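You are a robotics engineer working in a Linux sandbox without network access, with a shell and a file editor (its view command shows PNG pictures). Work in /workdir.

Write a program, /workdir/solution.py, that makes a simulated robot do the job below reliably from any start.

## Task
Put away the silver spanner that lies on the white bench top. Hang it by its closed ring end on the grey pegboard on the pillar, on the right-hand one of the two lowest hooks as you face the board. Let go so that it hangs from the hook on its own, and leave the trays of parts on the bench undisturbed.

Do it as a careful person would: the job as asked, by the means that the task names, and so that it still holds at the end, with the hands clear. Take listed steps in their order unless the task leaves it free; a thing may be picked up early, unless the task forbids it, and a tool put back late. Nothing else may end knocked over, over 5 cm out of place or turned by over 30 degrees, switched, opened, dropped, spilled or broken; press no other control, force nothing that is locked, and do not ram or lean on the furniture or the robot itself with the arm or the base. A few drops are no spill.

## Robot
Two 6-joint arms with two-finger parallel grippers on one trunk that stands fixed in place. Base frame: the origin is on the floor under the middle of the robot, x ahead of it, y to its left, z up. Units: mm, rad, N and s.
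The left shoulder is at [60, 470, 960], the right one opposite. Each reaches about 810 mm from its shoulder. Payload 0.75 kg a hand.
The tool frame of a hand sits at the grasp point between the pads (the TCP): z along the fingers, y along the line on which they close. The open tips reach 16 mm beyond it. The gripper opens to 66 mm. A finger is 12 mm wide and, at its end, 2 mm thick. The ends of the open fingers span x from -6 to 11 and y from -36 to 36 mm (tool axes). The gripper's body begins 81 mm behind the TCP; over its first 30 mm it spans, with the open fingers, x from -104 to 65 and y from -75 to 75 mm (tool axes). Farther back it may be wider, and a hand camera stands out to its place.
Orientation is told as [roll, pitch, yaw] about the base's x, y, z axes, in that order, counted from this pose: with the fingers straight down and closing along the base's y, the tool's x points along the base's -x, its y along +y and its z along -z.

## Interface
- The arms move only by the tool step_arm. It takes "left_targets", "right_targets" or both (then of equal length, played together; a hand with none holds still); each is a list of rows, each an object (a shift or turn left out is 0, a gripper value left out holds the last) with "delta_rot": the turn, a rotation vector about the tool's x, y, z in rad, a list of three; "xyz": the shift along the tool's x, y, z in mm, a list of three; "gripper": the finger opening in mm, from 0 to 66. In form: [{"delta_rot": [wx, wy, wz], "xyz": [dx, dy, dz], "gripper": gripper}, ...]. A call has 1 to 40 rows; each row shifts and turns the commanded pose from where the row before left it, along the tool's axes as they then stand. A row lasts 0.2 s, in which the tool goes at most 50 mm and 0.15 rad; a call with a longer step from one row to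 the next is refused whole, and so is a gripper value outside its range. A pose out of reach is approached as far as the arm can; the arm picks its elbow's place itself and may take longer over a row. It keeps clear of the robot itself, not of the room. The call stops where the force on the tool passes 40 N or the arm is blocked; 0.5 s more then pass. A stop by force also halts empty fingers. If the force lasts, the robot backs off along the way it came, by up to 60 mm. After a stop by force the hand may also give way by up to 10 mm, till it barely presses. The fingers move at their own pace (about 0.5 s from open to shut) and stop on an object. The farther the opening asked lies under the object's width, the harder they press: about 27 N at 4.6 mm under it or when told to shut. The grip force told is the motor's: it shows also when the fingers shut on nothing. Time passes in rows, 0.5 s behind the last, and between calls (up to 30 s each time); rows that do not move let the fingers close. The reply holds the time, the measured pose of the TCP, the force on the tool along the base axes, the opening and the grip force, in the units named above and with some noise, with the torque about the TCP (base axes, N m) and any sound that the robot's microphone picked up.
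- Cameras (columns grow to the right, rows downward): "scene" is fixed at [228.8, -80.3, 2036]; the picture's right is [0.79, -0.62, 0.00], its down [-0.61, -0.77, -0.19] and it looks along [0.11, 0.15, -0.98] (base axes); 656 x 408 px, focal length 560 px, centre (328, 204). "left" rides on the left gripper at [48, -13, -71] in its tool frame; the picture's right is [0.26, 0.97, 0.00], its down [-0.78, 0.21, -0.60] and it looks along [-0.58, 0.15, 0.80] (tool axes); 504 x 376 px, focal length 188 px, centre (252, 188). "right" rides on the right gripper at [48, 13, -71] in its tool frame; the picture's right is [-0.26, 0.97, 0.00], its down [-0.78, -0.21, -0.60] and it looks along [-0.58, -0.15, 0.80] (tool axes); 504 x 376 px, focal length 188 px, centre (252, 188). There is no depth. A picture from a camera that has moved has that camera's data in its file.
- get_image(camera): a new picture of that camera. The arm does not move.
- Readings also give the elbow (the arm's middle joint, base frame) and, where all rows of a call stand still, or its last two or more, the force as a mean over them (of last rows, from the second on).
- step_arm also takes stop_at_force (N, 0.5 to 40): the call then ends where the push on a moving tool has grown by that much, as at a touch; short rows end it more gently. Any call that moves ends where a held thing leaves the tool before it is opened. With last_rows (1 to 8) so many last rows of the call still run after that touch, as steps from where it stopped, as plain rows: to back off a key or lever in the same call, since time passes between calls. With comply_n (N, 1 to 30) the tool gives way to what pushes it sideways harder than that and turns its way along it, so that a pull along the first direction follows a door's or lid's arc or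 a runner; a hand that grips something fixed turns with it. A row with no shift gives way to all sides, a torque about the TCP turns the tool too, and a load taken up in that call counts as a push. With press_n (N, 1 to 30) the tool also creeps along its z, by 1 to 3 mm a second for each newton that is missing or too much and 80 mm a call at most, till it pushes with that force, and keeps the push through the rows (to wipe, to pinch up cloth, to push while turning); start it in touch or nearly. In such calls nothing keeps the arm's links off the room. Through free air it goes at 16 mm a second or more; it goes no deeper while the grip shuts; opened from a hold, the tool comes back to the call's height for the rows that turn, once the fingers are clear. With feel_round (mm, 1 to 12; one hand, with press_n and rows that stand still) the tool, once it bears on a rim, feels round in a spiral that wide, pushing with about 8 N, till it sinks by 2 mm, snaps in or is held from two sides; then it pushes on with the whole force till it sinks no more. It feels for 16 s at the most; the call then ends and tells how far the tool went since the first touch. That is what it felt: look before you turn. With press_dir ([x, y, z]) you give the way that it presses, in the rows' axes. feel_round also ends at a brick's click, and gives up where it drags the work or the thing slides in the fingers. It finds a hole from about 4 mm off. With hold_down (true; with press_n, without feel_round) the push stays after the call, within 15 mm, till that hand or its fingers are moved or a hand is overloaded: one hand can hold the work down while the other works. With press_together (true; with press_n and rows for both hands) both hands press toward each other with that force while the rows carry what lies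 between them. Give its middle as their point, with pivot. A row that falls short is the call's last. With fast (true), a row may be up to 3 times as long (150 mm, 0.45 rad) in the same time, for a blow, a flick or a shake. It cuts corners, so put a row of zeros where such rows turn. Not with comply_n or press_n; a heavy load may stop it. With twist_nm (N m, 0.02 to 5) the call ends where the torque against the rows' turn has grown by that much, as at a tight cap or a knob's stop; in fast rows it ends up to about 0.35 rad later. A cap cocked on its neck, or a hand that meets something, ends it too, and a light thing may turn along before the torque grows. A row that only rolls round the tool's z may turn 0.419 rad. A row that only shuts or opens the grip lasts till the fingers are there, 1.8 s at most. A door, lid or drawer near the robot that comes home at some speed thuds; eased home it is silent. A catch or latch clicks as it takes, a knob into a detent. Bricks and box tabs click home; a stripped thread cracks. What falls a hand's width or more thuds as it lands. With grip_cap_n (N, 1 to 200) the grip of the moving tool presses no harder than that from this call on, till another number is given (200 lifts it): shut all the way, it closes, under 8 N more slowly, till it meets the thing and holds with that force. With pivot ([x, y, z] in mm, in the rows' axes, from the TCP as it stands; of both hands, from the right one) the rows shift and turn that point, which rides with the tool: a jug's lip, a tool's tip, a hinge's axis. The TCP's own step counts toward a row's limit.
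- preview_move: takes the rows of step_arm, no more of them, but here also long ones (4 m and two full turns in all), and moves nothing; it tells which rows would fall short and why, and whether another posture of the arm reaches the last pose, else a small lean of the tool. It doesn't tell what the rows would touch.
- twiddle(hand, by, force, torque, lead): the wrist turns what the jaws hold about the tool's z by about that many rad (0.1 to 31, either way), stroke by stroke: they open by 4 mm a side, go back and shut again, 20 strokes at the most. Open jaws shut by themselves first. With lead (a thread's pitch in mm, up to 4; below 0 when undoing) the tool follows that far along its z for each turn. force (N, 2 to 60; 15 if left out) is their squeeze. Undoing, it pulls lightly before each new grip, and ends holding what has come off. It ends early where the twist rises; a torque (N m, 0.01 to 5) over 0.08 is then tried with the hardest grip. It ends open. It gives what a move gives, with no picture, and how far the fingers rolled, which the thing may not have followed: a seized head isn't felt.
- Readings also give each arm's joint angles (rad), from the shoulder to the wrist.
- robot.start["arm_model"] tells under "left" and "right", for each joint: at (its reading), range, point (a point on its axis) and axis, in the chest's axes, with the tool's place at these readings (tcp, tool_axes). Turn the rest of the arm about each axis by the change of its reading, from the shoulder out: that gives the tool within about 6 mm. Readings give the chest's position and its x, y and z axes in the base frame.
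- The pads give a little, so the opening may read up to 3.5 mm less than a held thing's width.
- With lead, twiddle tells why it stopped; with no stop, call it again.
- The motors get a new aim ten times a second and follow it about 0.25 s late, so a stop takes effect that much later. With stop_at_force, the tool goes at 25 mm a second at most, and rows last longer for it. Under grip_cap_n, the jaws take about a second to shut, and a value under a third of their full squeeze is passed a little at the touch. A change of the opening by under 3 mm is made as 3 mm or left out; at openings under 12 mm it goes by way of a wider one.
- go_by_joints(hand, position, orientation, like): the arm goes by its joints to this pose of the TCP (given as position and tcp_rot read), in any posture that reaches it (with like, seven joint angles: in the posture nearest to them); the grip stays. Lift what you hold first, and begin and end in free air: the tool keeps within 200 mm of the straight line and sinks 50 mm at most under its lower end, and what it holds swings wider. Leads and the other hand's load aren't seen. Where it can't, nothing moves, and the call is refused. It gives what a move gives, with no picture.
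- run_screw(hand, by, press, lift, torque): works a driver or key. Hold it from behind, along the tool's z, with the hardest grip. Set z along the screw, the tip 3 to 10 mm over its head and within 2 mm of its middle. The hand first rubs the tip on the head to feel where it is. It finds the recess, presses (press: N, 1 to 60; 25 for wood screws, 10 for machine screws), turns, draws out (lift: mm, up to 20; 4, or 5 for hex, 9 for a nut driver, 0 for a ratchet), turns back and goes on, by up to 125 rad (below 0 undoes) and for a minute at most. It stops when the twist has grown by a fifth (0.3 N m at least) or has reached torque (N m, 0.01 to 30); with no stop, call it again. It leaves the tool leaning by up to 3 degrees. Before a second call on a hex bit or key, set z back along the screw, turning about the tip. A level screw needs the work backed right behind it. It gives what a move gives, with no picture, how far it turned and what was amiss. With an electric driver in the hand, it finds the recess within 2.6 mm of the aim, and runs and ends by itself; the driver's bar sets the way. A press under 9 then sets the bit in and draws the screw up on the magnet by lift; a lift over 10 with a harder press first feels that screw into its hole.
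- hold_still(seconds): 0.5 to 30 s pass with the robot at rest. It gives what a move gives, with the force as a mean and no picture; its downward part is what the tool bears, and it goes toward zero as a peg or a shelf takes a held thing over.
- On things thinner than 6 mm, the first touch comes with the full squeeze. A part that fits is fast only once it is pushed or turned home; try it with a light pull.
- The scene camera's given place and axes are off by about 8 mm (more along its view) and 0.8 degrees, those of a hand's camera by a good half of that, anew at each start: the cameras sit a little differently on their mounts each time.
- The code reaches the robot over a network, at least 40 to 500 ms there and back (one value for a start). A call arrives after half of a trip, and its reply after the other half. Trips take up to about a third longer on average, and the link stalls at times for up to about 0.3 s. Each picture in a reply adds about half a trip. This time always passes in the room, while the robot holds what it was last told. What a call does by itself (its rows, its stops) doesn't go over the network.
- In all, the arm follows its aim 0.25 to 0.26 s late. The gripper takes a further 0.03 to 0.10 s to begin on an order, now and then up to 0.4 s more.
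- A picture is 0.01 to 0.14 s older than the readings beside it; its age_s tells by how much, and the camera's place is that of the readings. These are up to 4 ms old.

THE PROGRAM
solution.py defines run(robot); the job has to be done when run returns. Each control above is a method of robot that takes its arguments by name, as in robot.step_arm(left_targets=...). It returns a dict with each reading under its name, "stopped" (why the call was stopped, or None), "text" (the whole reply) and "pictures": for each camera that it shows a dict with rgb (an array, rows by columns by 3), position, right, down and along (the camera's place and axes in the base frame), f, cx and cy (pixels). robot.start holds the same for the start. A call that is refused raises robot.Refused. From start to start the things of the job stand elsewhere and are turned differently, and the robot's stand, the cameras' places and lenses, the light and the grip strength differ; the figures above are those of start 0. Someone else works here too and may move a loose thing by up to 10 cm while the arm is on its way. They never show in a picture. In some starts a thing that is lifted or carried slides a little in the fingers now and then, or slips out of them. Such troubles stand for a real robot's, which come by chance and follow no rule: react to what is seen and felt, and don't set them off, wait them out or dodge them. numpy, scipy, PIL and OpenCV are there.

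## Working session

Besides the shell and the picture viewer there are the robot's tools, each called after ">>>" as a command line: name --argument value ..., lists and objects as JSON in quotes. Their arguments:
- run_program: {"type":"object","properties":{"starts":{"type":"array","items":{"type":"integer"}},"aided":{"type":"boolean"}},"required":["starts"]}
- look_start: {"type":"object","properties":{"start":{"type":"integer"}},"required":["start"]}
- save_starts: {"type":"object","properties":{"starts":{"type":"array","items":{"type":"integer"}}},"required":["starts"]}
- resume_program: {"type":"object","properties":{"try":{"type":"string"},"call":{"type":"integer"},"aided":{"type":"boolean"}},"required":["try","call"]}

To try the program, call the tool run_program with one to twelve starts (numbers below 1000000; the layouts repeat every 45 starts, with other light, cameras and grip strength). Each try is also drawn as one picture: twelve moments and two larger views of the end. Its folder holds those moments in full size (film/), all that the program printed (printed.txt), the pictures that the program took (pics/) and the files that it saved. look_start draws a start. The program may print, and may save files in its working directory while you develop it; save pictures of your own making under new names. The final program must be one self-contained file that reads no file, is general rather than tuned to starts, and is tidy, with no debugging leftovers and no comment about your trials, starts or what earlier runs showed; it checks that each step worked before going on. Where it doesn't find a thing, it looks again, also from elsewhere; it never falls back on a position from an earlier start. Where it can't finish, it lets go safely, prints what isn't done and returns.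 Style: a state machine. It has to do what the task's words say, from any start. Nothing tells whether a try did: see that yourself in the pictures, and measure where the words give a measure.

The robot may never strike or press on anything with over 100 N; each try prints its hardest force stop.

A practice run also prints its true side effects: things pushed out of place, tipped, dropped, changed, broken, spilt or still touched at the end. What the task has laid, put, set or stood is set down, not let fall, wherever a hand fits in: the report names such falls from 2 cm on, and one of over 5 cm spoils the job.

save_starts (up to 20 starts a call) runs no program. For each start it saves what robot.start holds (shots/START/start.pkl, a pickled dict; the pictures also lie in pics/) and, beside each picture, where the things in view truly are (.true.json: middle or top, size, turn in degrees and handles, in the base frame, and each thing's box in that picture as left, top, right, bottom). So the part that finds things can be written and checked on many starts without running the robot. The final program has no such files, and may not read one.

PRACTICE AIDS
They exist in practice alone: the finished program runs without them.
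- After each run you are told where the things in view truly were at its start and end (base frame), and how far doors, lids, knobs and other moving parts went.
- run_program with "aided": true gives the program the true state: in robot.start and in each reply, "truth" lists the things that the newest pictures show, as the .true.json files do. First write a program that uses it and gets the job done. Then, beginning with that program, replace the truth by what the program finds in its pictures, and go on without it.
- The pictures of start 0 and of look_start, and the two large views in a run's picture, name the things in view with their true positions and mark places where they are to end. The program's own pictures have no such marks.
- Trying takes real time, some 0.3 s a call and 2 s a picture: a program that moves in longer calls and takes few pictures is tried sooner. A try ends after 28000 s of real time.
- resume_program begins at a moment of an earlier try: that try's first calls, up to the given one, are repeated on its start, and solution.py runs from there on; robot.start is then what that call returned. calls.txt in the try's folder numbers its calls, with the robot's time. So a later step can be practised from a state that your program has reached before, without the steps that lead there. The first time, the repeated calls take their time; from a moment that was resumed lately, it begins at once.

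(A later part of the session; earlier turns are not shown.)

```bash
cd /workdir && ls && wc -l src/*.py dev/*.py && cat src/p0_head.py src/p1_vision.py
```

```text
bak
dev
pics
runs
shots
solution.py
src
start0
tools_a.py
tools_b.py
tools_c.py
v
    86 src/p0_head.py
   105 src/p1_vision.py
   147 src/p2_spanner.py
   117 src/p3_board.py
   197 src/p4_arm.py
   137 src/p5_room.py
   430 src/p6_job.py
    17 dev/an1.py
    25 dev/an2.py
    78 dev/base.py
    24 dev/bias.py
    62 dev/devlog.py
    32 dev/ex1.py
    28 dev/ex2.py
    55 dev/ex3.py
    79 dev/ex4.py
    18 dev/fing0.py
    72 dev/grid0.py
    29 dev/hook0.py
    21 dev/hook1.py
    11 dev/lay.py
    26 dev/lib.py
    15 dev/mont.py
   143 dev/old_arm.py
   174 dev/old_vision.py
     4 dev/pics.py
     6 dev/reach.py
    12 dev/sp0.py
     5 dev/t1.py
    13 dev/t2.py
    18 dev/t3.py
    16 dev/t4.py
    15 dev/t5.py
    36 dev/t6.py
    16 dev/t7.py
    10 dev/t8.py
    10 dev/t_b.py
    17 dev/t_h.py
    23 dev/t_ho.py
    10 dev/t_mount.py
    23 dev/t_mount2.py
    29 dev/t_ring.py
     9 dev/t_sp.py
    19 dev/th.py
  2419 total
"""Hang the spanner from the bench on the lower right hook of the pegboard.

The right hand picks the spanner up and passes it to the left hand, which holds it so that its
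camera looks through the ring. The board's holes tell that camera where the hook is.
Units: mm, rad, N. Rotation matrices hold a frame's axes as columns.
"""
import functools
import itertools
from collections import Counter, namedtuple

import cv2
import numpy as np
from scipy import ndimage
from scipy.linalg import block_diag
from scipy.optimize import least_squares, minimize
from scipy.sparse.csgraph import dijkstra
from scipy.spatial import cKDTree
from scipy.spatial.distance import cdist
from scipy.spatial.transform import Rotation

X, Y, Z = np.eye(3)
DEG = np.pi / 180


# ---------------------------------------------------------------- geometry

def norm(v):
    return float(np.linalg.norm(v))


def unit(v):
    return np.asarray(v, float) / norm(v)


def turn(vector):
    return cv2.Rodrigues(np.asarray(vector, float))[0]


def turn_vector(R):
    return Rotation.from_matrix(R).as_rotvec()


def frame(z, x):
    """Axes with this z, and x as near to the given one as may be."""
    z = unit(z)
    x = unit(x - z * np.dot(x, z))
    return np.column_stack([x, np.cross(z, x), z])


class Pose:
    """A place and axes; `a @ b` chains poses, `a @ points` carries points."""

    def __init__(self, p, R=np.eye(3)):
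        self.p, self.R = np.array(p, float), np.array(R, float)

    def __matmul__(self, other):
        if isinstance(other, Pose):
            return Pose(self.p + self.R @ other.p, self.R @ other.R)
        return self.p + np.asarray(other, float) @ self.R.T

    def inverse(self):
        return Pose(-self.R.T @ self.p, self.R.T)

    def shifted(self, by):
        return Pose(self.p + by, self.R)

    def toward(self, other, share):
        w = turn_vector(self.R.T @ other.R)
        return Pose(self.p + share * (other.p - self.p), self.R @ turn(share * w))

    def angle_to(self, other):
        return norm(turn_vector(self.R.T @ other.R))

    def gap(self, other, lever):
        """Shift and turn from another pose to this one, the turn as a way at the end of a lever."""
        return np.r_[self.p - other.p, lever * turn_vector(self.R @ other.R.T)]

    def nudged(self, by, lever):
        """Shifted and turned along its own axes, the turn given as a way at the end of a lever."""
        return self @ Pose(by[:3], turn(by[3:] / lever))


def from_rpy(rpy):
    return Rotation.from_euler("xyz", rpy).as_matrix() @ np.diag([-1.0, 1.0, -1.0])


# ---------------------------------------------------------------- pictures and outlines

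def camera_of(picture):
    axes = np.column_stack([picture["right"], picture["down"], picture["along"]])
    return Pose(picture["position"], Rotation.from_matrix(axes).as_matrix())


class View:
    """A picture with the pose of its camera (axes: right, down, along)."""

    def __init__(self, picture, camera=None):
        self.rgb = picture["rgb"]
        self.f, self.centre = picture["f"], np.array([picture["cx"], picture["cy"]])
        self.camera = camera or camera_of(picture)
        self.fields = {}

    def pixels(self, points, camera=None):
        camera = camera or self.camera
        local = (points - camera.p) @ camera.R
        return self.centre + self.f * local[..., :2] / np.maximum(local[..., 2:], 1.0)

    def rays(self, pixels, camera=None):
        local = (pixels - self.centre) / self.f
        return np.column_stack([local, np.ones(len(local))]) @ (camera or self.camera).R.T

    def shows(self, points, margin=3):
        at = self.pixels(points)
        return np.all((at > margin) & (at < 2 * self.centre - margin), axis=-1)

    def brightness(self, points, camera=None):
        at = np.moveaxis(self.pixels(points, camera) - 0.5, -1, 0)[::-1]
        return ndimage.map_coordinates(self.rgb.mean(axis=2) + 5, at, order=1, mode="nearest")

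    def flattened(self, plane, u, v):
        """The picture as it lies on a plane, sampled at these x and y of the plane."""
        points = plane @ np.stack([*np.meshgrid(u, v), np.zeros((len(v), len(u)))], axis=-1)
        at = (self.pixels(points) - 0.5).astype(np.float32)
        image = cv2.remap(self.rgb, at[..., 0], at[..., 1], cv2.INTER_CUBIC, borderMode=cv2.BORDER_REPLICATE)
        return image, self.shows(points)

    def match(self, outline, blur, camera=None):
        """For each piece of an outline, how well the picture has an edge along it (-1 to 1)."""
        if blur not in self.fields:
            self.fields[blur] = edge_field(self.rgb, blur)
        a, b = self.pixels(outline[0], camera), self.pixels(outline[1], camera)
        at = np.moveaxis((a + b) / 2 - 0.5, -1, 0)[::-1]
        c, s = (ndimage.map_coordinates(part, at, order=1) for part in self.fields[blur])
        twice = 2 * np.arctan2(b[..., 1] - a[..., 1], b[..., 0] - a[..., 0])
        return -(c * np.cos(twice) + s * np.sin(twice))


def edge_field(rgb, blur):
    """Direction of the edges, as cosine and sine of twice the gradient's angle.

    Scaled by the contrast round about, since chrome may be lighter or darker than its background.
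    """
    image = cv2.GaussianBlur(np.sqrt(rgb.astype(np.float32) + 10), (0, 0), 0.6)
    gx, gy = cv2.Scharr(image, -1, 1, 0) / 32, cv2.Scharr(image, -1, 0, 1) / 32
    xx, yy, xy = (cv2.GaussianBlur((a * b).mean(axis=2), (0, 0), blur) for a, b in ((gx, gx), (gy, gy), (gx, gy)))
    scale = 0.5 * (xx + yy) + 0.5 * cv2.GaussianBlur(xx + yy, (0, 0), 2.5 * blur + 1) + 0.004
    return 0.75 * (xx - yy) / scale, 1.5 * xy / scale


def pieces(*lines, step=2.0):
    """Cut polylines into short pieces: an array of their starts and one of their ends."""
    starts, ends = [], []
    for line in map(np.array, lines):
        way = np.r_[0, np.cumsum(np.linalg.norm(np.diff(line, axis=0), axis=1))]
        even = np.linspace(0, way[-1], max(2, round(way[-1] / step) + 1))
        points = np.column_stack([np.interp(even, way, part) for part in line.T])
        starts.append(points[:-1])
        ends.append(points[1:])
    return np.array([np.vstack(starts), np.vstack(ends)])


def arc(x, radius, begin=0, end=360):
    angle = np.linspace(begin, end, 73) * DEG
    return np.column_stack([x + radius * np.cos(angle), radius * np.sin(angle), 0 * angle])


def climb(score, start, steps):
    """The nearest maximum of a score, and its value."""
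    simplex = np.vstack([start, start + np.diag(steps)])
    best = minimize(lambda x: -score(x), start, method="Nelder-Mead",
                    options={"initial_simplex": simplex, "xatol": 0.03, "fatol": 1e-4, "maxfev": 90 * len(start)})
    return best.x, -best.fun


# The ends of the open fingers as the hand's camera sees them, in the tool frame.
FINGER_END = np.array([[-11.4, 35.7, -18], [-0.35, 33, 16.6], [9.4, 33.3, 16.6], [13.8, 45.3, -7]])
FINGER_EDGES = pieces(FINGER_END, FINGER_END * [1, -1, 1], step=1.5)


def true_mount(view, mount):
    """Where a hand's camera sits in the tool frame, by where it sees the open fingers."""
    def score(shift, blur):
        return view.match(FINGER_EDGES, blur, mount.shifted(shift)).mean()

    shift = max(map(np.array, itertools.product(range(-12, 13, 2), range(-12, 13, 2), (-6.0, 0.0, 6.0))),
                key=lambda shift: score(shift, 2.0))
    for blur in (2.0, 0.8):
        shift, _ = climb(lambda shift: score(shift, blur), shift, np.full(3, blur))
    return mount.shifted(shift)
```

```bash
cd /workdir && cat src/p4_arm.py src/p5_room.py
```

```text
# ---------------------------------------------------------------- the arms

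class Trouble(Exception):
    """A step did not work out."""


# Balls (x, y, z, radius) that cover a hand, in its tool frame.
HAND_BALLS = np.array([[4, 28, 5, 12], [4, -28, 5, 12], [0, 38, -40, 25], [0, -38, -40, 25], [0, 50, -95, 28],
                       [0, -50, -95, 28], [50, 0, -90, 28], [-72, 0, -110, 34], [0, 0, -140, 48], [0, 0, -200, 52]])


class Arm:
    """One arm: its kinematics, its camera, and moves that allow for the friction in its joints.

    Joint angles are as the motors read them; the true ones differ by `offsets`. A joint comes to
    rest a little off its command, by an amount that depends on the way it last turned. Both
    amounts are learned from the readings and taken off the following commands.
    """
    MOVING = [0, 1, 3, 4, 5, 6]

    def __init__(self, robot, hand):
        self.robot, self.hand = robot, hand
        model = robot.start["arm_model"][hand]
        point, at = np.array(model["point"]), model["at"]
        self.side = np.sign(model["axis"][0][2])
        self.shoulder = point[1] + robot.start["chest position"]
        self.upper = turn(-Y * at[1]) @ turn(-Z * self.side * at[0]) @ (point[3] - point[1]) * [1, 0, 1]
        self.fore = norm(point[5] - point[3])
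        self.reach = norm(model["tcp"] - point[5])
        self.low, self.high = np.array(model["range"])[self.MOVING].T
        self.offsets = np.zeros(6)
        self.lag_up = np.array([-4, 0, -10, -6, -5, -4]) / 1000
        self.lag_down = np.array([4, 40, 10, 6, 8, 4]) / 1000
        self.load = None
        self.read(robot.start)
        self.command, self.aim = self.chain(self.q)[1], self.q
        picture = robot.start["pictures"][hand]
        self.given_mount = self.command.inverse() @ camera_of(picture)
        self.mount = true_mount(View(picture), self.given_mount)

    def chain(self, angles):
        """The elbow's place and the tool's pose."""
        R = turn(Z * self.side * angles[0]) @ turn(Y * angles[1])
        elbow = self.shoulder + R @ self.upper
        R = R @ turn(Y * angles[2])
        wrist = elbow + R[:, 2] * self.fore
        R = R @ turn(Z * self.side * angles[3]) @ turn(Y * angles[4]) @ turn(Z * self.side * angles[5])
        return elbow, Pose(wrist + R[:, 2] * self.reach, R)

    def forward(self, q):
        return self.chain(q + self.offsets)[1]

    @property
    def pose(self):
        return self.forward(self.q)

    def postures(self, pose):
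        """All joint angles within the limits that give a pose."""
        w = pose.p - pose.R[:, 2] * self.reach - self.shoulder
        upper = norm(self.upper)
        bend = (w @ w - upper ** 2 - self.fore ** 2) / (2 * upper * self.fore)
        if abs(bend) >= 1:
            return []
        bend, crank = np.arccos(bend), np.arctan2(self.upper[0], self.upper[2])
        swing = np.arctan2(w[1], w[0])
        lift = (np.arctan2(norm(w[:2]), w[2]) - crank
                - np.arctan2(self.fore * np.sin(bend), upper + self.fore * np.cos(bend)))
        W = (turn(Z * swing) @ turn(Y * (lift + bend + crank))).T @ pose.R
        found = [np.array([self.side * swing, lift, bend + crank,
                           self.side * np.arctan2(s * W[1, 2], s * W[0, 2]),
                           s * np.arccos(np.clip(W[2, 2], -1, 1)),
                           self.side * np.arctan2(s * W[2, 1], -s * W[2, 0])]) - self.offsets for s in (1, -1)]
        return [q for q in found if self.leeway(q) > 0.04]

    def leeway(self, q):
        """How far the nearest joint is from its limit."""
        return float(np.minimum(q - self.low, self.high - q).min())

    def strain(self, q):
        """How awkward a posture is: a stretched elbow, a straight wrist, a joint near its limit."""
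        return (np.maximum(0, [(1.15 - q[2]) / 0.1, (0.4 - abs(q[4])) / 0.15, (0.4 - self.leeway(q)) / 0.15]) ** 2).sum()

    def balls(self, q):
        """Middles and radii of balls that cover the arm, from the upper arm to the hand and what that holds."""
        elbow, tool = self.chain(q + self.offsets)
        wrist = tool.p - tool.R[:, 2] * self.reach
        middles = [(self.shoulder + elbow) / 2, *np.linspace(elbow, wrist, 5)[:4], *(tool @ HAND_BALLS[:, :3])]
        radii = [45, 55, 45, 40, 45, *HAND_BALLS[:, 3]]
        if self.load:
            middles += list(tool @ self.load @ np.outer([-76, -40, 40, 74], X))
            radii += [15] * 4
        return np.array(middles), np.array(radii)

    def own_clearance(self, q, middles, radii):
        """How far the hand keeps from the arm's base and upper arm, and the wrist from above the shoulder."""
        own = np.array([self.shoulder - 50 * Z, self.shoulder, (self.shoulder + middles[0]) / 2, middles[0]])
        gaps = cdist(middles[5:], own) - radii[5:, None] - [85, 65, 45, 45]
        ahead = (turn(Y * q[1]) @ self.upper)[0] + self.fore * np.sin(q[1] + q[2])
        return min(gaps.min(), ahead - 45)

    def angles_at(self, pose, near):
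        """The joint angles behind a pose reading, which is steadier than their own readings."""
        return least_squares(lambda q: np.r_[self.chain(q)[1].gap(pose, 200), 10 * (q - near)], near).x

    def read(self, reply):
        hand = self.hand
        pose = Pose(reply[hand + "_position"], from_rpy(reply[hand + "_tcp_rot"]))
        self.q = self.angles_at(pose, np.array(reply[hand + "_joint angles"])[self.MOVING])
        self.width = reply[hand + "_gripper_width"]
        self.force = np.array(reply[hand + "_ft_force"])

    def look(self):
        picture = self.robot.get_image(camera=self.hand)["pictures"][self.hand]
        self.q = self.angles_at(camera_of(picture) @ self.given_mount.inverse(), self.q)
        return View(picture, self.pose @ self.mount)

    def looking(self, eye, target, up, dip):
        """The tool's pose with its camera at `eye` and the target some degrees under the line of the fingers."""
        R = frame(target - eye, up) @ turn(Y * dip * DEG)
        return Pose(eye - R @ self.mount.p, R)

    def send(self, rows):
        for first in range(0, len(rows), 40):
            try:
                reply = self.robot.step_arm(**{self.hand + "_targets": rows[first:first + 40]})
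            except self.robot.Refused as why:
                raise Trouble(f"a move of the {self.hand} arm was refused: {why}")
            self.read(reply)
            if reply["stopped"]:
                self.command, self.aim = self.chain(self.q)[1], self.q
                raise Trouble(f"the {self.hand} arm stopped: {reply['stopped']}")

    def follow(self, path, learn=True):
        """Run through a list of joint angles, one to a row."""
        rows, last, lag = [], self.q, np.clip(self.q - self.aim, self.lag_up, self.lag_down)
        way = np.zeros(6)
        for q, ahead in zip(path, path[1:] + path[-1:]):
            moves = np.abs(ahead - last) > 0.0015
            way = np.where(moves, np.sign(ahead - last), way)
            lag = np.where(moves, np.where(way > 0, self.lag_up, self.lag_down), lag)
            last = np.where(moves, q, last)
            self.aim = np.clip(q - lag, self.low + 0.01, self.high - 0.01)
            goal, begin = self.chain(self.aim)[1], self.command
            parts = int(max(norm(goal.p - begin.p) / 48, begin.angle_to(goal) / 0.145)) + 1
            for part in range(1, parts + 1):
                reached = begin.toward(goal, part / parts)
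                step = self.command.inverse() @ reached
                rows.append({"xyz": step.p.tolist(), "delta_rot": turn_vector(step.R).tolist()})
                self.command = reached
        before = self.q
        self.send(rows + [{}])
        if learn and np.abs(self.q - path[-1]).max() < 0.1:
            miss = np.clip(self.q - path[-1], -0.03, 0.03) * (way != 0)
            moved = np.abs(self.q - before) > 0.02
            self.lag_up += miss * np.where(way > 0, 1, 0.3 * moved)
            self.lag_down += miss * np.where(way < 0, 1, 0.3 * moved)
            self.lag_up = np.minimum(self.lag_up, self.lag_down)

    @staticmethod
    def eased(rows):
        """Shares of the way for a move that begins and ends gently."""
        rows = int(np.ceil(rows * 1.5)) + 1
        return (1 - np.cos(np.pi * np.arange(1, rows + 1) / rows)) / 2

    def swing(self, goal, speed=38):
        """Go to these joint angles, turning all joints together; the speed is in mm a row."""
        way = [self.forward(q) for q in np.linspace(self.q, goal, 9)]
        length = sum(max(norm(b.p - a.p), 300 * a.angle_to(b)) for a, b in zip(way, way[1:]))
        length = max(length, 200 * np.abs(goal - self.q).max())
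        self.follow([self.q + (goal - self.q) * share for share in self.eased(length / speed)])

    def trace(self, poses, q):
        """Joint angles through a list of poses without a jump from q on, or None."""
        path = [q]
        for pose in poses:
            near = [q for q in self.postures(pose) if np.abs(q - path[-1]).max() < 0.7]
            if not near:
                return None
            path += near
        return path[1:]

    def move(self, goal, speed=25, within=None, learn=True):
        """Go straight to a pose; with `within`, correct until the reading is that near to it."""
        for _ in range(4):
            here = self.pose
            length = max(norm(goal.p - here.p), 300 * here.angle_to(goal))
            path = self.trace([here.toward(goal, share) for share in self.eased(length / speed)], self.q)
            if path is None:
                raise Trouble(f"the {self.hand} arm cannot go straight to {goal.p.round()}")
            self.follow(path, learn)
            if within is None or norm(goal.p - self.pose.p) < within:
                break

    def grip(self, width):
        self.send([{"gripper": float(width)}, {}, {}])


# ---------------------------------------------------------------- the room

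FAR = 3000.0
BENCH_TOP, TRUNK_TOP = 800.0, 890.0
BENCH_EDGE = 26.0    # how far the bench begins behind the board's face


class Room:
    """Where the board is, how the arms are calibrated by it, and what they must keep clear of."""

    def __init__(self, arms):
        self.arms = arms
        self.sightings = []
        self.corner = None
        self.boxes = self.furniture()

    def furniture(self):
        """Boxes (lowest and highest corner) round the trunk, the mast, the bench and the pillar."""
        boxes = [[[-240, -FAR, 0], [180, FAR, TRUNK_TOP]], [[-175, -45, 0], [-85, 45, FAR]],
                 [[0, -FAR, 0], [FAR, FAR, BENCH_TOP]]]
        if self.corner is None:
            return np.array(boxes + [[[190, -120, 0], [FAR, 380, FAR]]])
        beside_board = [[[-3, -40, -FAR], [FAR, 365, FAR]],     # pillar
                        [[-105, 55, 195], [0, 300, FAR]],       # hooks
                        [[-70, 55, 40], [0, 300, FAR]],         # what hangs on them
                        [[130, -105, 160], [FAR, 0, 320]],      # switches
                        [[275, -FAR, -FAR], [FAR, 0, -180]]]    # trays
        return np.vstack([boxes, np.add(beside_board, self.corner)])

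    def clearance(self, arm, q, other_arm=True):
        middles, radii = arm.balls(q)
        outside = np.maximum(self.boxes[:, 0] - middles[:, None], middles[:, None] - self.boxes[:, 1])
        depth = np.minimum(outside.max(axis=2), 0)
        gaps = [(np.linalg.norm(np.maximum(outside, 0), axis=2) + depth).min(axis=1) - radii]
        for other in self.arms:
            if other_arm and other is not arm:
                others, sizes = other.balls(other.q)
                gaps.append((np.linalg.norm(middles[:, None] - others, axis=2) - sizes).min(axis=1) - radii)
        return min(float(np.min(gaps)), arm.own_clearance(q, middles, radii))

    def route(self, arm, goal):
        """The shortest way through a net of random postures that does not come near anything."""
        ends = [(q, self.clearance(arm, q) - 4) for q in (arm.q, goal)]
        random = np.random.default_rng(0)
        nodes = [arm.q, goal]

        @functools.cache
        def free(a, b):
            way = np.linspace(nodes[a], nodes[b], int(np.abs(nodes[b] - nodes[a]).max() / 0.05) + 3)
            return all(self.clearance(arm, q) > min(25, *(gap + 40 * norm(q - end) for end, gap in ends)) for q in way)

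        if free(0, 1):
            return [goal]
        for spread in np.linspace(0.1, 0.8, 500):
            via = arm.q + (goal - arm.q) * np.clip(random.uniform(-0.3, 1.3), 0, 1) + spread * random.normal(size=6)
            if arm.leeway(via) > 0.15 and via[2] > 1.1 and self.clearance(arm, via) > 30:
                nodes.append(via)
        lengths = cdist(nodes, nodes, "minkowski", w=[9, 9, 4, 1, 1, 0.3]) + 0.5
        for _ in range(3000):
            after, way = dijkstra(lengths, indices=1, return_predecessors=True)[1], [0]
            while way[-1] != 1 and after[way[-1]] >= 0:
                way.append(after[way[-1]])
            if way[-1] != 1:
                break
            blocked = [(a, b) for a, b in zip(way, way[1:]) if not free(a, b)]
            if not blocked:
                return [nodes[i] for i in way[1:]]
            for a, b in blocked:
                lengths[a, b] = lengths[b, a] = np.inf
        raise Trouble(f"there is no free way for the {arm.hand} arm")

    def travel(self, arm, goal):
        for _ in range(3):
            for q in self.route(arm, goal):
                arm.swing(q, speed=25 if arm.load else 38)
                if np.abs(arm.q - q).max() > 0.15:
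                    break
            else:
                return
        raise Trouble(f"the {arm.hand} arm does not get to its posture")

    def cost(self, arm, q, other_arm=True):
        """How awkward a posture is, and how near it comes to anything."""
        return arm.strain(q) + (max(0, 45 - self.clearance(arm, q, other_arm)) / 8) ** 2

    def best_posture(self, arm, choices):
        """The posture for the best of these (pose, drawback) pairs, or None."""
        found = [(drawback + self.cost(arm, q) + 0.3 * norm(q - arm.q), q) for pose, drawback in choices
                 for q in arm.postures(pose) if self.clearance(arm, q) > 10]
        return min(found, key=lambda pair: pair[0])[1] if found else None

    def go_to_best(self, arm, choices):
        goal = self.best_posture(arm, choices)
        if goal is None:
            raise Trouble(f"the {arm.hand} arm cannot get to {choices[0][0].p.round()}")
        self.travel(arm, goal)

    def sight_board(self, arm):
        """Look at the board and improve the calibration by it; tells whether it was seen."""
        view = arm.look()
        fit = find_holes(view)
        if fit is None:
            return False
        holes = on_plain_ground(view, *fit)
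        shift = np.zeros(3)
        if self.corner is not None:
            shift = np.round((view.camera.p - fit[0].p - self.corner) / PITCH) * [0, PITCH, PITCH]
        view.camera = fit[0].shifted(shift)
        self.sightings.append(Sighting(arm, arm.q, view, holes + shift))
        own = [sighting for sighting in self.sightings if sighting.arm is arm]
        lowest = hole_range(np.vstack([sighting.holes for sighting in own]))[0]
        for sighting in own:
            sighting.view.camera = sighting.view.camera.shifted(-lowest)
            sighting.holes[:] -= lowest
        self.calibrate()
        return True

    def calibrate(self):
        """Fit the board's place and both arms' joint offsets to all sightings."""
        usual = np.tile([0.7, 0.7, 0.7, 3.0, 1.5, 3.0], 2) * DEG

        def misses(x):
            offsets = dict(zip(self.arms, (x[3:] * usual).reshape(2, 6)))
            gaps = [(arm.chain(q + offsets[arm])[1] @ arm.mount).gap(view.camera.shifted(x[:3]), 180) / 1.5
                    for arm, q, view, _ in self.sightings]
            return np.r_[np.ravel(gaps), x[3:]]

        x = least_squares(misses, np.zeros(15)).x
        self.corner = x[:3]
        for arm, offsets in zip(self.arms, (x[3:] * usual).reshape(2, 6)):
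            arm.offsets = offsets
        self.boxes = self.furniture()


Sighting = namedtuple("Sighting", "arm q view holes")
```

```bash
cd /workdir && cat src/p6_job.py; cat dev/t6.py; cat dev/devlog.py
```

```text
# ---------------------------------------------------------------- the job

# The right hand takes the shaft near its middle. The left takes it from the other face, nearer the ring.
RIGHT_SPOT = 20 * X
LEFT_GRASP = Pose([-33, 0, 0], frame(Z, -X) @ turn(Y * 22 * DEG))
EMPTY_WIDTH, WIDEST_HOLD = 3.0, 17.0

# The ring's way on to the hook: its middle, and by how many degrees its bore points down.
UP_TIP, ALONG_ROD = unit(HOOK[3] - HOOK[2]), unit(HOOK[1] - HOOK[2])
THREADING = [(HOOK[3] + 42 * UP_TIP - 20 * X, 50), (HOOK[3] + 24 * UP_TIP, 54), (HOOK[3] + 11 * UP_TIP, 54),
             (HOOK[3] + 3 * UP_TIP, 54), (HOOK[3] - 4 * UP_TIP, 54), (HOOK[3] - 12 * UP_TIP, 47),
             (HOOK[2] + unit(UP_TIP + ALONG_ROD), 29), (HOOK[2] + 11 * ALONG_ROD, 12), (HOOK[2] + 33 * ALONG_ROD, 2)]
OVER_TIP = 2    # the last stage before the ring meets the wire
SEAT = THREADING[-1][0] - 3.4 * Z
PATIENCE = 6    # troubles in any one state


def upright(ring, pitch, slant):
    """The spanner's pose with its ring uppermost and its bore toward the board, pitched down.

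    A slant swings the hand that holds it round to the left.
    """
    R = turn(-Z * slant * DEG) @ turn(Y * pitch * DEG) @ turn(X * slant * pitch / 35 * DEG) @ frame(X, -Z)
    return Pose(ring, R) @ Pose(-RING)


def tips_on(point, heading, lean, roll=0):
    """The tool's pose with its fingertips on a point, the camera's side leaning toward a heading."""
    R = frame(-Z, heading) @ turn(-Y * lean * DEG) @ turn(X * roll * DEG)
    return Pose(point - R @ [4.5 + 4.5 * min(1, lean / 10), 0, 16.5], R)


class Job:
    """A state machine: each state does one step, checks it, and returns the next state."""

    def __init__(self, robot):
        self.left, self.right = Arm(robot, "left"), Arm(robot, "right")
        self.room = Room([self.left, self.right])
        self.hook = None     # the pose of the hook's root, as the left hand last saw it
        self.lying = None    # the spanner's pose, as it was last seen lying
        self.stage = None    # how far the left hand has come along THREADING
        self.slant = 0       # by how many degrees it comes from the left
        self.pulls, self.troubles, self.hung = 0, Counter(), False

    def run(self):
        state = self.find_board
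        while state and self.troubles["recover"] + self.troubles["give_up"] <= PATIENCE:
            try:
                state = state()
            except Trouble as trouble:
                print(f"Trouble in {state.__name__}: {trouble}.")
                self.troubles[state.__name__] += 1
                state = self.recover
        print("The spanner hangs on the hook." if self.hung else "Not done: the spanner is not seen to hang on the hook.")

    # ---- states

    def find_board(self):
        """The right hand finds the board, and is calibrated by it."""
        for eye in ([50, -90, 1230], [20, -130, 1330], [60, -30, 1150]):
            if self.view_board(self.right, np.array(eye), np.array([420, 130, 1200]), 0):
                break
        else:
            raise Trouble("the pegboard is not to be seen")
        for eye, roll in (([-270, -110, 200], -25), ([-230, -130, 120], 25)):
            self.view_board(self.right, self.room.corner + eye, self.room.corner + [0, 75, 190], roll)
        return self.find_hook

    def find_hook(self):
        """The left hand looks at the board from several sides, till the hook is plain to see."""
        self.park(self.right)
        room, seen = self.room, 0
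        for eye, roll in (([-270, 250, 200], 0), ([-240, 180, 140], -25), ([-230, 130, 290], 20),
                          ([-200, 200, 240], 0), ([-190, 20, 190], 0), ([-200, 120, 130], 20)):
            seen += self.view_board(self.left, room.corner + eye, room.corner + [0, 75, 190], roll)
            if seen >= 3:
                root = find_hook([s.view for s in room.sightings], np.vstack([s.holes for s in room.sightings]))
                if root is not None:
                    self.hook = Pose(room.corner + root)
                    return self.find_spanner
        raise Trouble("the hook is not to be seen")

    def find_spanner(self):
        """The right hand takes a close look at whatever may be the spanner."""
        self.park(self.left)
        self.right.grip(66)
        for guess in self.sightings_of_spanner():
            view = self.overlook(guess.p, 235, guess.R[:, 0])
            fits = find_lying(view, guess.p, 120, 1.25, 2) if view else []
            if fits and fits[0].score > 0.36:
                self.lying = fits[0].pose
                return self.pick_up
        self.lying = None
        raise Trouble("the spanner is not to be seen")

    def pick_up(self):
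        arm = self.right
        cost, grasp, above = self.plan_touch(arm, self.grasps())
        if cost > 7 and self.pulls < 3 and self.pulling_room() > 25:
            return self.pull_closer
        if cost > 30:
            raise Trouble("the spanner lies out of reach")
        self.come_down(grasp, above)
        arm.grip(0)
        if not EMPTY_WIDTH < arm.width < WIDEST_HOLD:
            raise Trouble(f"the right hand shut to {arm.width:.0f} mm, not on the shaft")
        held = arm.pose.inverse() @ self.lying
        between_pads = frame(held.R[:, 2] * [1, 0, 1], held.R[:, 0] * [1, 0, 1])
        arm.load = Pose((held @ RIGHT_SPOT) * [1, 0, 1], between_pads) @ Pose(-RIGHT_SPOT)
        arm.move(arm.pose.shifted(25 * Z), speed=8)
        arm.move(self.raised(arm, arm.pose, 70), speed=20)
        self.check_hold(arm)
        return self.hand_over

    def pull_closer(self):
        """Rake a spanner that lies far off and crosswise toward the robot, with both fingertips."""
        arm, heading = self.right, self.pulling_way()
        beyond = self.lying @ (-HALF_HEIGHT * Z) - 28 * heading
        cost, begin, above = self.plan_touch(arm, [(tips_on(beyond, heading, lean), (lean / 40) ** 2)
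                                                   for lean in range(15, 53, 3)])
        if cost > 30:
            raise Trouble("the spanner lies out of reach")
        way = min(self.pulling_room(), 120)
        self.room.travel(arm, above)
        arm.move(begin.shifted(25 * Z), speed=10, within=3)
        self.touch_down(arm, begin, 17)
        self.pulls += 1
        arm.move(arm.pose.shifted((way + 12) * heading - 3 * Z), speed=8, learn=False)
        arm.move(arm.pose.shifted(25 * Z - 8 * heading), speed=8, learn=False)
        self.lying = self.lying.shifted(way * heading)
        return self.find_spanner

    def hand_over(self):
        """The left hand takes the spanner, steering by its camera; then the right lets go."""
        left, right = self.left, self.right
        offered, waiting = self.plan_meeting()
        left.grip(48)
        self.room.travel(left, waiting)
        self.room.travel(right, offered)
        for back, span in ((45, 30), (0, 12)):
            left.move(self.see_held(right, span) @ LEFT_GRASP @ Pose(-back * Z), speed=12, within=4)
        for _ in range(3):
            grasp = self.see_held(right, 10) @ LEFT_GRASP
            if norm(grasp.p - left.pose.p) < 3.5:
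                break
            left.move(grasp, speed=8)
        left.grip(0)
        if not EMPTY_WIDTH < left.width < WIDEST_HOLD:
            raise Trouble(f"the left hand shut to {left.width:.0f} mm, not on the shaft")
        left.load, right.load = left.pose.inverse() @ right.pose @ right.load, None
        right.grip(40)
        self.draw_back(right, 80)
        self.check_hold(left)
        return self.go_to_hook

    def go_to_hook(self):
        self.park(self.right)
        self.see_held(self.left, 15)
        self.slant, begin = self.plan_threading()
        self.room.travel(self.left, begin)
        self.stage = 0
        return self.thread

    def thread(self):
        """Lead the ring over the hook's tip and along its rod, checking each stage by the camera."""
        self.see_ring()
        for self.stage in range(1, len(THREADING)):
            ring, pitch = THREADING[self.stage]
            for _ in range(7 if self.stage == OVER_TIP else 2):
                self.left.move(self.tool_for(ring, pitch), speed=7, learn=self.stage <= OVER_TIP)
                miss = self.see_ring() - ring
                if self.stage > OVER_TIP and (norm(miss) > 7 or pitch > 50 and miss @ UP_TIP > 4):
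                    raise Trouble("the ring has caught on the hook")
                if norm(np.cross(miss, UP_TIP)) < (1.4 if self.stage == OVER_TIP else 2.5) and norm(miss) < 3.5:
                    break
        return self.let_go

    def let_go(self):
        """Lower the ring till the rod is seen to bear it, ease off, and open the hand."""
        arm = self.left
        arm.move(self.tool_for(SEAT - 5 * Z, THREADING[-1][1]), speed=4, learn=False)
        ring = self.see_ring()
        if off_wire(ring) > 6.5:
            raise Trouble("the rod does not bear the ring")
        arm.follow([arm.q], learn=False)
        arm.grip(22)
        arm.load = None
        arm.grip(60)
        return self.check_hanging

    def check_hanging(self):
        """Take the hand away and see that the spanner hangs on the rod by its ring."""
        arm = self.left
        self.stage, released = None, arm.pose
        for away in ([0, 0, -50], [0, 0, -85], [10, -35, -85], [10, 35, -85]):
            arm.move(released @ Pose(away), speed=15)
            view = arm.look()
            self.see_board(view)
            fit = find_held(view, self.hook @ upright(SEAT, 0, self.slant), 25)
            hanging = self.hook.inverse() @ fit.pose
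            if fit.score > 0.35 and off_wire(hanging @ RING) < BORE_RADIUS + 2 and hanging.R[2, 0] < -0.9:
                self.hung = True
                arm.move(released @ Pose(-100 * Z))
                return None
        raise Trouble("the spanner is not on the hook")

    def recover(self):
        """Get the hands free after a trouble, and go on from where the spanner is."""
        left, right = self.left, self.right
        for arm in (left, right):
            if arm.load:
                arm.grip(0)
            if not arm.load or arm.width < EMPTY_WIDTH:
                arm.load = None
                arm.grip(max(arm.width, 48))
        if self.stage is not None and not left.load:
            return self.check_hanging
        while self.stage is not None:
            left.move(self.tool_for(*THREADING[self.stage]), speed=8, learn=False)
            self.stage = self.stage - 1 if self.stage else None
        if norm(left.pose.p - right.pose.p) < 120:
            self.draw_back(right if left.load else left, 80)
        if self.room.clearance(right, right.q, other_arm=False) < 25 and right.pose.R[2, 2] < -0.5:
            right.move(self.raised(right, right.pose, 40), speed=12)
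        if self.hung or max(self.troubles.values()) > PATIENCE:
            return self.give_up
        if self.hook is None:
            return self.find_board
        return self.go_to_hook if left.load else self.hand_over if right.load else self.find_spanner

    def give_up(self):
        """Lay the spanner down, if a hand still holds it: the right on the bench, the left on the trunk."""
        for arm in (self.left, self.right):
            if arm.load:
                x, y, _ = self.room.corner
                place = [x + 130, y - 380, BENCH_TOP + 8] if arm is self.right else [60, 170, TRUNK_TOP + 16]
                face = -np.sign(arm.load.R[2, 2]) * Z
                _, pose, above = self.plan_touch(arm, [
                    (Pose(place, frame(face, turn(Z * heading * DEG) @ X)) @ arm.load.inverse(), 0)
                    for heading in range(0, 360, 20)])
                if pose is None:
                    raise Trouble("there is no place to lay the spanner down")
                self.room.travel(arm, above)
                self.touch_down(arm, pose, 17)
                arm.load = None
                arm.grip(48)
                arm.move(self.raised(arm, arm.pose, 70))
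        return None

    # ---- looking

    def view_board(self, arm, eye, target, roll):
        rolled = Pose([0, 0, 0], turn(Z * roll * DEG))
        self.room.go_to_best(arm, [(arm.looking(eye + aside * Y, target, Z, 14) @ rolled, (aside / 40) ** 2)
                                   for aside in range(-80, 81, 40)])
        return self.room.sight_board(arm)

    def overlook(self, target, distance, along=None):
        """A view down on a point, with a direction running between the fingers; None if there is no way to it."""
        arm, choices = self.right, []
        inward = unit((arm.shoulder - target) * [1, 1, 0])
        for tilt, swing in itertools.product(np.arange(0, 60, 5), (-30, 0, 30)):
            side = turn(Z * swing * DEG) @ inward
            eye = target + distance * (np.cos(tilt * DEG) * Z + np.sin(tilt * DEG) * side)
            choices += [(arm.looking(eye, target, up, 14 if along is None else 21), (tilt / 25) ** 2 + (swing / 30) ** 2)
                        for up in ([side] if along is None else [along, -along])]
        if self.room.best_posture(arm, choices) is None:
            return None
        self.room.go_to_best(arm, choices)
        return arm.look()

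    def sightings_of_spanner(self):
        """Poses where the spanner may lie: where it last lay, then what shows on the bench and on the trunk."""
        if self.lying:
            yield self.lying
        x, y, _ = self.room.corner
        bench, trunk = BENCH_TOP + HALF_HEIGHT, TRUNK_TOP + HALF_HEIGHT
        for place in np.array([[x + 150, y - 260, bench], [x + 150, y - 450, bench], [x + 230, y - 180, bench],
                               [60, -50, trunk], [x + 230, y - 620, bench], [60, -230, trunk]]):
            view = self.overlook(place, 380)
            if view:
                yield from (fit.pose for fit in find_lying(view, place, 300, 2.0, 4) if fit.score > 0.27)

    def see_lying(self):
        fit = follow_lying(self.right.look(), self.lying)
        if fit.score < 0.38:
            raise Trouble("the spanner is no longer where it lay")
        self.lying = fit.pose

    def see_held(self, holder, span, view=None):
        """The pose of the spanner that a hand holds, by the left hand's camera."""
        self.check_hold(holder)
        view, guess, pivot = view or self.left.look(), holder.pose @ holder.load, None
        if holder is self.left:
            pivot = guess @ (holder.load.inverse().p * X)
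        fit = find_held(view, guess, span, pivot)
        if fit.score < 0.5:
            fit = max(fit, find_held(view, guess, span + 20, pivot), key=lambda fit: fit.score)
        if min(fit.score, fit.ring) < 0.33:
            raise Trouble(f"the spanner is not to be seen in the {holder.hand} hand")
        holder.load = holder.pose.inverse() @ fit.pose
        return fit.pose

    def see_board(self, view):
        """Correct the hook's pose by the board's holes in a view of the left hand."""
        fit = find_holes(view)
        if fit is None:
            raise Trouble("the board's holes do not show")
        board = view.camera @ fit[0].inverse()
        self.hook = board @ Pose(np.round((board.inverse() @ self.hook.p) / PITCH) * [0, PITCH, PITCH])

    def see_ring(self):
        """Where the ring of the spanner in the left hand is, from the hook's root."""
        view = self.left.look()
        self.see_board(view)
        return self.hook.inverse() @ self.see_held(self.left, 10, view) @ RING

    # ---- planning

    def grasps(self):
        """Poses for the right hand on the lying spanner, each with its drawback."""
        spot = self.lying @ (RIGHT_SPOT - HALF_HEIGHT * Z)
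        return [(tips_on(spot, turn(Z * skew * DEG) @ self.lying.R[:, 0] * end, lean, roll),
                 (skew / 12) ** 2 + (lean / 20) ** 2 + (roll / 4) ** 2)
                for end in (1, -1) for skew in range(-20, 21, 5) for lean in range(0, 46, 5) for roll in (-4, -2, 0, 2, 4)]

    def plan_touch(self, arm, choices):
        """Of these (pose, drawback) pairs the best: its cost, its pose, and a posture above it."""
        plans = [(drawback + arm.strain(q) + self.room.cost(arm, above) + 0.1 * q[5] ** 2, pose, above)
                 for pose, drawback in choices for q in arm.postures(pose)
                 for above in arm.trace([self.raised(arm, pose, 60)], q) or []]
        return min(plans, key=lambda plan: plan[0], default=(np.inf, None, None))

    def pulling_way(self):
        across = self.lying.R[:, 1]
        return across * np.sign(across @ (self.right.shoulder - self.lying.p))

    def pulling_room(self):
        """How far the spanner can be pulled and still lie well within the bench's edge."""
        middle = self.lying.p[0] - (self.room.corner[0] + BENCH_EDGE)
        return (middle - 35 - 30 * abs(self.lying.R[0, 0])) / max(-self.pulling_way()[0], 0.2)

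    def plan_meeting(self):
        """Postures over the trunk: the right hand's to offer the spanner, the left hand's to wait before it.

        After a trouble, another of the good pairs is taken.
        """
        left, right, cost, plans = self.left, self.right, self.room.cost, []
        for x, z, yaw, pitch, roll in itertools.product((90, 140), (1100, 1170), (-20, 0, 20), (-20, 0, 20),
                                                        range(0, 360, 30)):
            spanner = Pose([x, 0, z], frame(turn(Z * yaw * DEG) @ turn(X * pitch * DEG) @ -Y, -Z) @ turn(Z * roll * DEG))
            offers = [(cost(right, q, False) + 0.1 * norm(q - right.q) ** 2, q)
                      for q in right.postures(spanner @ right.load.inverse())]
            waits = [(cost(left, q, False) + cost(left, back, False) + 0.1 * norm(back - left.q) ** 2, back)
                     for q in left.postures(spanner @ LEFT_GRASP)
                     for back in left.trace([spanner @ LEFT_GRASP @ Pose(-90 * Z)], q) or []]
            plans += [(a + b, offered, waiting) for a, offered in offers for b, waiting in waits]
        if not plans:
            raise Trouble("the hands have no place to meet")
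        plans.sort(key=lambda plan: plan[0])
        return plans[min(4 * self.troubles["hand_over"], len(plans) - 1)][1:]

    def plan_threading(self):
        """The slant and the first posture that make the threading easiest for the left arm."""
        arm, plans = self.left, []
        for slant in range(0, 21, 4):
            poses = [self.tool_for(ring, pitch, slant) for ring, pitch in THREADING]
            for begin in arm.postures(poses[0]):
                path = arm.trace(poses, begin)
                if path:
                    cost = max(map(arm.strain, path)) + self.room.cost(arm, begin) / 4
                    plans.append((cost + (slant / 10) ** 2, slant, begin))
        if not plans:
            raise Trouble("the left arm cannot reach the hook")
        return min(plans, key=lambda plan: plan[0])[1:]

    def tool_for(self, ring, pitch, slant=None):
        """The left tool's pose that brings the ring to a place given from the hook's root."""
        return self.hook @ upright(ring, pitch, self.slant if slant is None else slant) @ self.left.load.inverse()

    @staticmethod
    def raised(arm, pose, height):
        """A pose higher up and, if it is far out, nearer to the shoulder."""
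        inward = (arm.shoulder - pose.p) * [1, 1, 0]
        return pose.shifted(height * (Z + unit(inward) * np.clip((norm(inward) - 400) / 400, 0, 0.5)))

    # ---- moving

    def come_down(self, pose, above):
        """Set the right fingertips down astride the spanner, steering by the camera."""
        arm, hold = self.right, self.lying.inverse() @ pose
        arm.grip(48)
        self.room.travel(arm, above)
        self.see_lying()
        arm.move((self.lying @ hold).shifted(22 * Z), speed=10, within=3)
        self.see_lying()
        self.touch_down(arm, self.lying @ hold, 8)
        self.see_lying()
        if norm((self.lying @ hold).p - arm.pose.p) > 12:
            raise Trouble("the fingertips have not come down astride the spanner")

    @staticmethod
    def touch_down(arm, pose, start):
        """Lower the hand in small steps, from a height over a pose, till it stops following; then ease off."""
        for height in range(start, -25, -3):
            before = arm.pose.p[2]
            arm.move(pose.shifted(height * Z), speed=5, learn=False)
            if arm.pose.p[2] > max(pose.p[2] + height + 3.5, before - 1.2):
                arm.follow([arm.q], learn=False)
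                return
        raise Trouble(f"the {arm.hand} hand finds no ground")

    @staticmethod
    def draw_back(arm, way):
        arm.move(arm.pose @ Pose(-way * Z), speed=15)

    @staticmethod
    def check_hold(arm):
        if arm.width < EMPTY_WIDTH:
            raise Trouble(f"the {arm.hand} hand has lost the spanner")

    def park(self, arm):
        """Take a hand out of the other one's way, unless it is out of it already."""
        if arm.pose.p[1] * arm.side > -130:
            self.room.go_to_best(arm, [(Pose([x, -260 * arm.side, 1130], frame(X - down * Z, Z)), down + abs(x - 250) / 100)
                                       for x in (50, 120, 190, 250) for down in (0.5, 1, 2)])


def run(robot):
    Job(robot).run()
# offline: planning over all layouts with a perfect arm
exec(open('dev/lib.py').read())
class Rb:
    Refused=KeyError
def fake_follow(self,path,learn=True):
    for q in path: MINC[0]=min(MINC[0],ROOM[0].clearance(self,q,False))
    ROWS[0]+=len(path); self.q=path[-1]
Arm.follow=fake_follow; Arm.grip=lambda s,w:None; Arm.look=lambda s:1
MINC=[0];ROWS=[0];ROOM=[0]
_route=Room.route
def route(s,a,g):
    t=time.time(); r=_route(s,a,g); OUT.append(f'{a.hand[0]}{len(r)}c{s.cost(a,g):.0f}'+(f'({time.time()-t:.0f}s)' if time.time()-t>1.5 else '')); return r
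Room.route=route
cases=[(s,None) for s in map(int,sys.argv[1:])] or [(16,(229,141)),(16,(229,41)),(16,(279,91)),(16,(279,191)),(0,(329,41)),(6,None),(13,None),(0,(479,41))]
for s,h in cases:
    rb=Rb(); rb.start=start(s); J=Job(rb); ROOM[0]=room=J.room; OUT=[]; ROWS[0]=0; MINC[0]=99
    T={t['name']:t for t in truth(s)}; h0=T['bottom right pegboard hook']['top']; sp=T['spanner']; h=h or h0
    corner=np.array([h[0]+54,h[1]-75,1016.5])
    def sight(a): room.corner=corner; room.boxes=room.furniture(); return True
    room.sight_board=sight; J.hook=Pose(corner+[0,75,225.]); L,R=J.left,J.right
    try:
        J.find_board(); J.park(R)
        for eye, roll in (([-270, 250, 200], 0), ([-240, 180, 140], -25), ([-230, 130, 290], 20)): J.view_board(L,corner+eye,corner+[0,75,190],roll)
        OUT.append('|'); J.park(L); J.overlook(np.array([corner[0]+150,corner[1]-260,804]),380)
        J.lying=Pose(np.array(sp['centre'])+[h[0]-h0[0],h[1]-h0[1],0],turn(Z*sp['yaw']*DEG)); J.overlook(J.lying.p,220,J.lying.R[:,0])
        c,g,ab=J.plan_touch(R,J.grasps()); OUT.append(f'G{c:.0f}')
        if c>7:
            hd=J.pulling_way(); b=J.lying@(-4*Z)-28*hd; c,g,ab=J.plan_touch(R,[(tips_on(b,hd,l),(l/40)**2) for l in range(15,53,3)]); OUT.append(f'P{c:.0f}/{J.pulling_room():.0f}')
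            J.lying=J.lying.shifted(min(120,J.pulling_room())*hd); c,g,ab=J.plan_touch(R,J.grasps()); OUT.append(f'G{c:.0f}')
        room.travel(R,ab); R.load=g.inverse()@J.lying
        o,w=J.plan_meeting(); room.travel(L,w); room.travel(R,o); L.move(R.pose@R.load@LEFT_GRASP); L.load=LEFT_GRASP.inverse(); R.load=None; J.draw_back(R,80); J.park(R)
        OUT.append('|'); J.slant,b=J.plan_threading(); OUT.append(f's{J.slant}'); room.travel(L,b)
        for t in THREADING: L.move(J.tool_for(*t)); OUT.append(f'{L.strain(L.q):.0f}')
        L.load=None; L.move(L.pose@Pose(-100*Z)); OUT.append(f'{room.cost(L,L.q):.0f}')
    except Trouble as e: OUT.append('TROUBLE '+str(e))
    print(s,h[:2],' '.join(OUT),'rows',ROWS[0],flush=True)
# ---- development only
import pickle, time
np.set_printoptions(linewidth=200,suppress=True,precision=2)
LOG=[]; TEXT=[]; THINGS={}; TAG=['']; CLOCK=[0]
def note(*a): TEXT.append(f'[{CLOCK[0]:.0f}] '+' '.join(str(np.round(x,2)) if isinstance(x,(float,np.ndarray)) else str(x) for x in a))
def savelog():
    pickle.dump(LOG,open('log.pkl','wb')); open('log.txt','w').write('\n'.join(TEXT)+'\n')
class Spy:
    def __init__(s,robot):
        s._r=robot; s.start=robot.start; s.Refused=robot.Refused; s._t(robot.start)
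    def _t(s,r):
        s.last=r
        if 't' in r: CLOCK[0]=r['t']
        for t in r.get('truth',[]) or []: THINGS[t['name']]=t
        return r
    def __getattr__(s,n): return lambda **k: s._t(getattr(s._r,n)(**k))
_follow=Arm.follow
def _f(self,path,learn=True):
    try: _follow(self,path,learn)
    finally:
        g=self.forward(path[-1])
        note('  mv',self.hand[0],len(path),g.p.round(),'err',(self.pose.p-g.p).round(1),(turn_vector(self.pose.R@g.R.T)/DEG).round(1),'q',self.q.round(2),'lag',((self.q-self.aim)*1000).round(),'F',self.force.round(),'w',self.width)
Arm.follow=_f
_look=Arm.look
def _l(self):
    v=_look(self); r=self.robot.last
    sp=[t for t in r.get('truth',[]) or [] if t['name']=='spanner']
    LOG.append(dict(tag=TAG[0],hand=self.hand,pic=r['pictures'][self.hand],q=self.q,offsets=self.offsets,tool=(self.pose.p,self.pose.R),cam=(v.camera.p,v.camera.R),width=self.width,sp=sp[0] if sp else None,load=self.load and (self.load.p,self.load.R),t=CLOCK[0]))
    note('look',len(LOG)-1,self.hand,TAG[0],*([sp[0]['centre'],sp[0]['yaw'],sp[0].get('tilt')] if sp else []))
    return v
Arm.look=_l
def _wrap(cls,name,fmt):
    f=getattr(cls,name)
    def g(self,*a,**k):
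        if fmt is None: TAG[0]=name; note('==',name); SEQ.append(name)
        r=f(self,*a,**k)
        if fmt: note('  ',name,*fmt(self,r,*a))
        return r
    g.__name__=name; setattr(cls,name,g)
def _wrapf(name,fmt):
    f=globals()[name]
    def g(*a,**k):
        r=f(*a,**k); note('  ',name,*fmt(r,*a)); return r
    globals()[name]=g
SEQ=[]
def _fit(f):
    if LOG: LOG[-1].setdefault('fits',[]).append((f.pose.p,f.pose.R,f.score))
    return [f.pose.p.round(1),round(float(np.degrees(np.arctan2(f.pose.R[1,0],f.pose.R[0,0])))),np.array(f[1:])]
for n in 'find_board find_hook find_spanner pick_up pull_closer hand_over go_to_hook thread let_go check_hanging recover give_up'.split(): _wrap(Job,n,None)
_wrap(Job,'see_ring',lambda s,r:['stage',s.stage,'err',(r-THREADING[s.stage][0]).round(1),'aside',norm(np.cross(r-THREADING[s.stage][0],UP_TIP)),'wire',off_wire(r),'inhand',(s.left.load@RING).round(1),s.left.load.R[:,0],'drift',(s.hook@HOOK[3]-s.room.corner-[0,75,225]-HOOK[3]).round(1)])
_wrap(Job,'plan_touch',lambda s,r,a,c:[r[0],r[2]])
_wrap(Room,'sight_board',lambda s,r,a:[r,s.corner,a.offsets/DEG,len(s.sightings[-1].holes) if r else 0])
_wrap(Arm,'grip',lambda s,r,w:[s.hand,w,s.width])
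_wrapf('find_hook',lambda r,v,h:[r,r is not None and hook_score(v,Pose(r))])
_wrapf('find_lying',lambda r,*a:[x for f in r[:3] for x in _fit(f)+['|']])
_wrapf('follow_lying',lambda r,*a:_fit(r))
_wrapf('find_held',lambda r,v,g,*a:_fit(r)+['ring off',(r.pose@RING-g@RING).round(1),'ang',r.pose.angle_to(g)/DEG])
_print=print
def print(*a): _print(*a); note('PRINT',*a)
def run(robot):
    try: Job(Spy(robot)).run()
    finally: _print(' '.join(s[:9] for s in SEQ),f't={CLOCK[0]:.0f}'); savelog()
```

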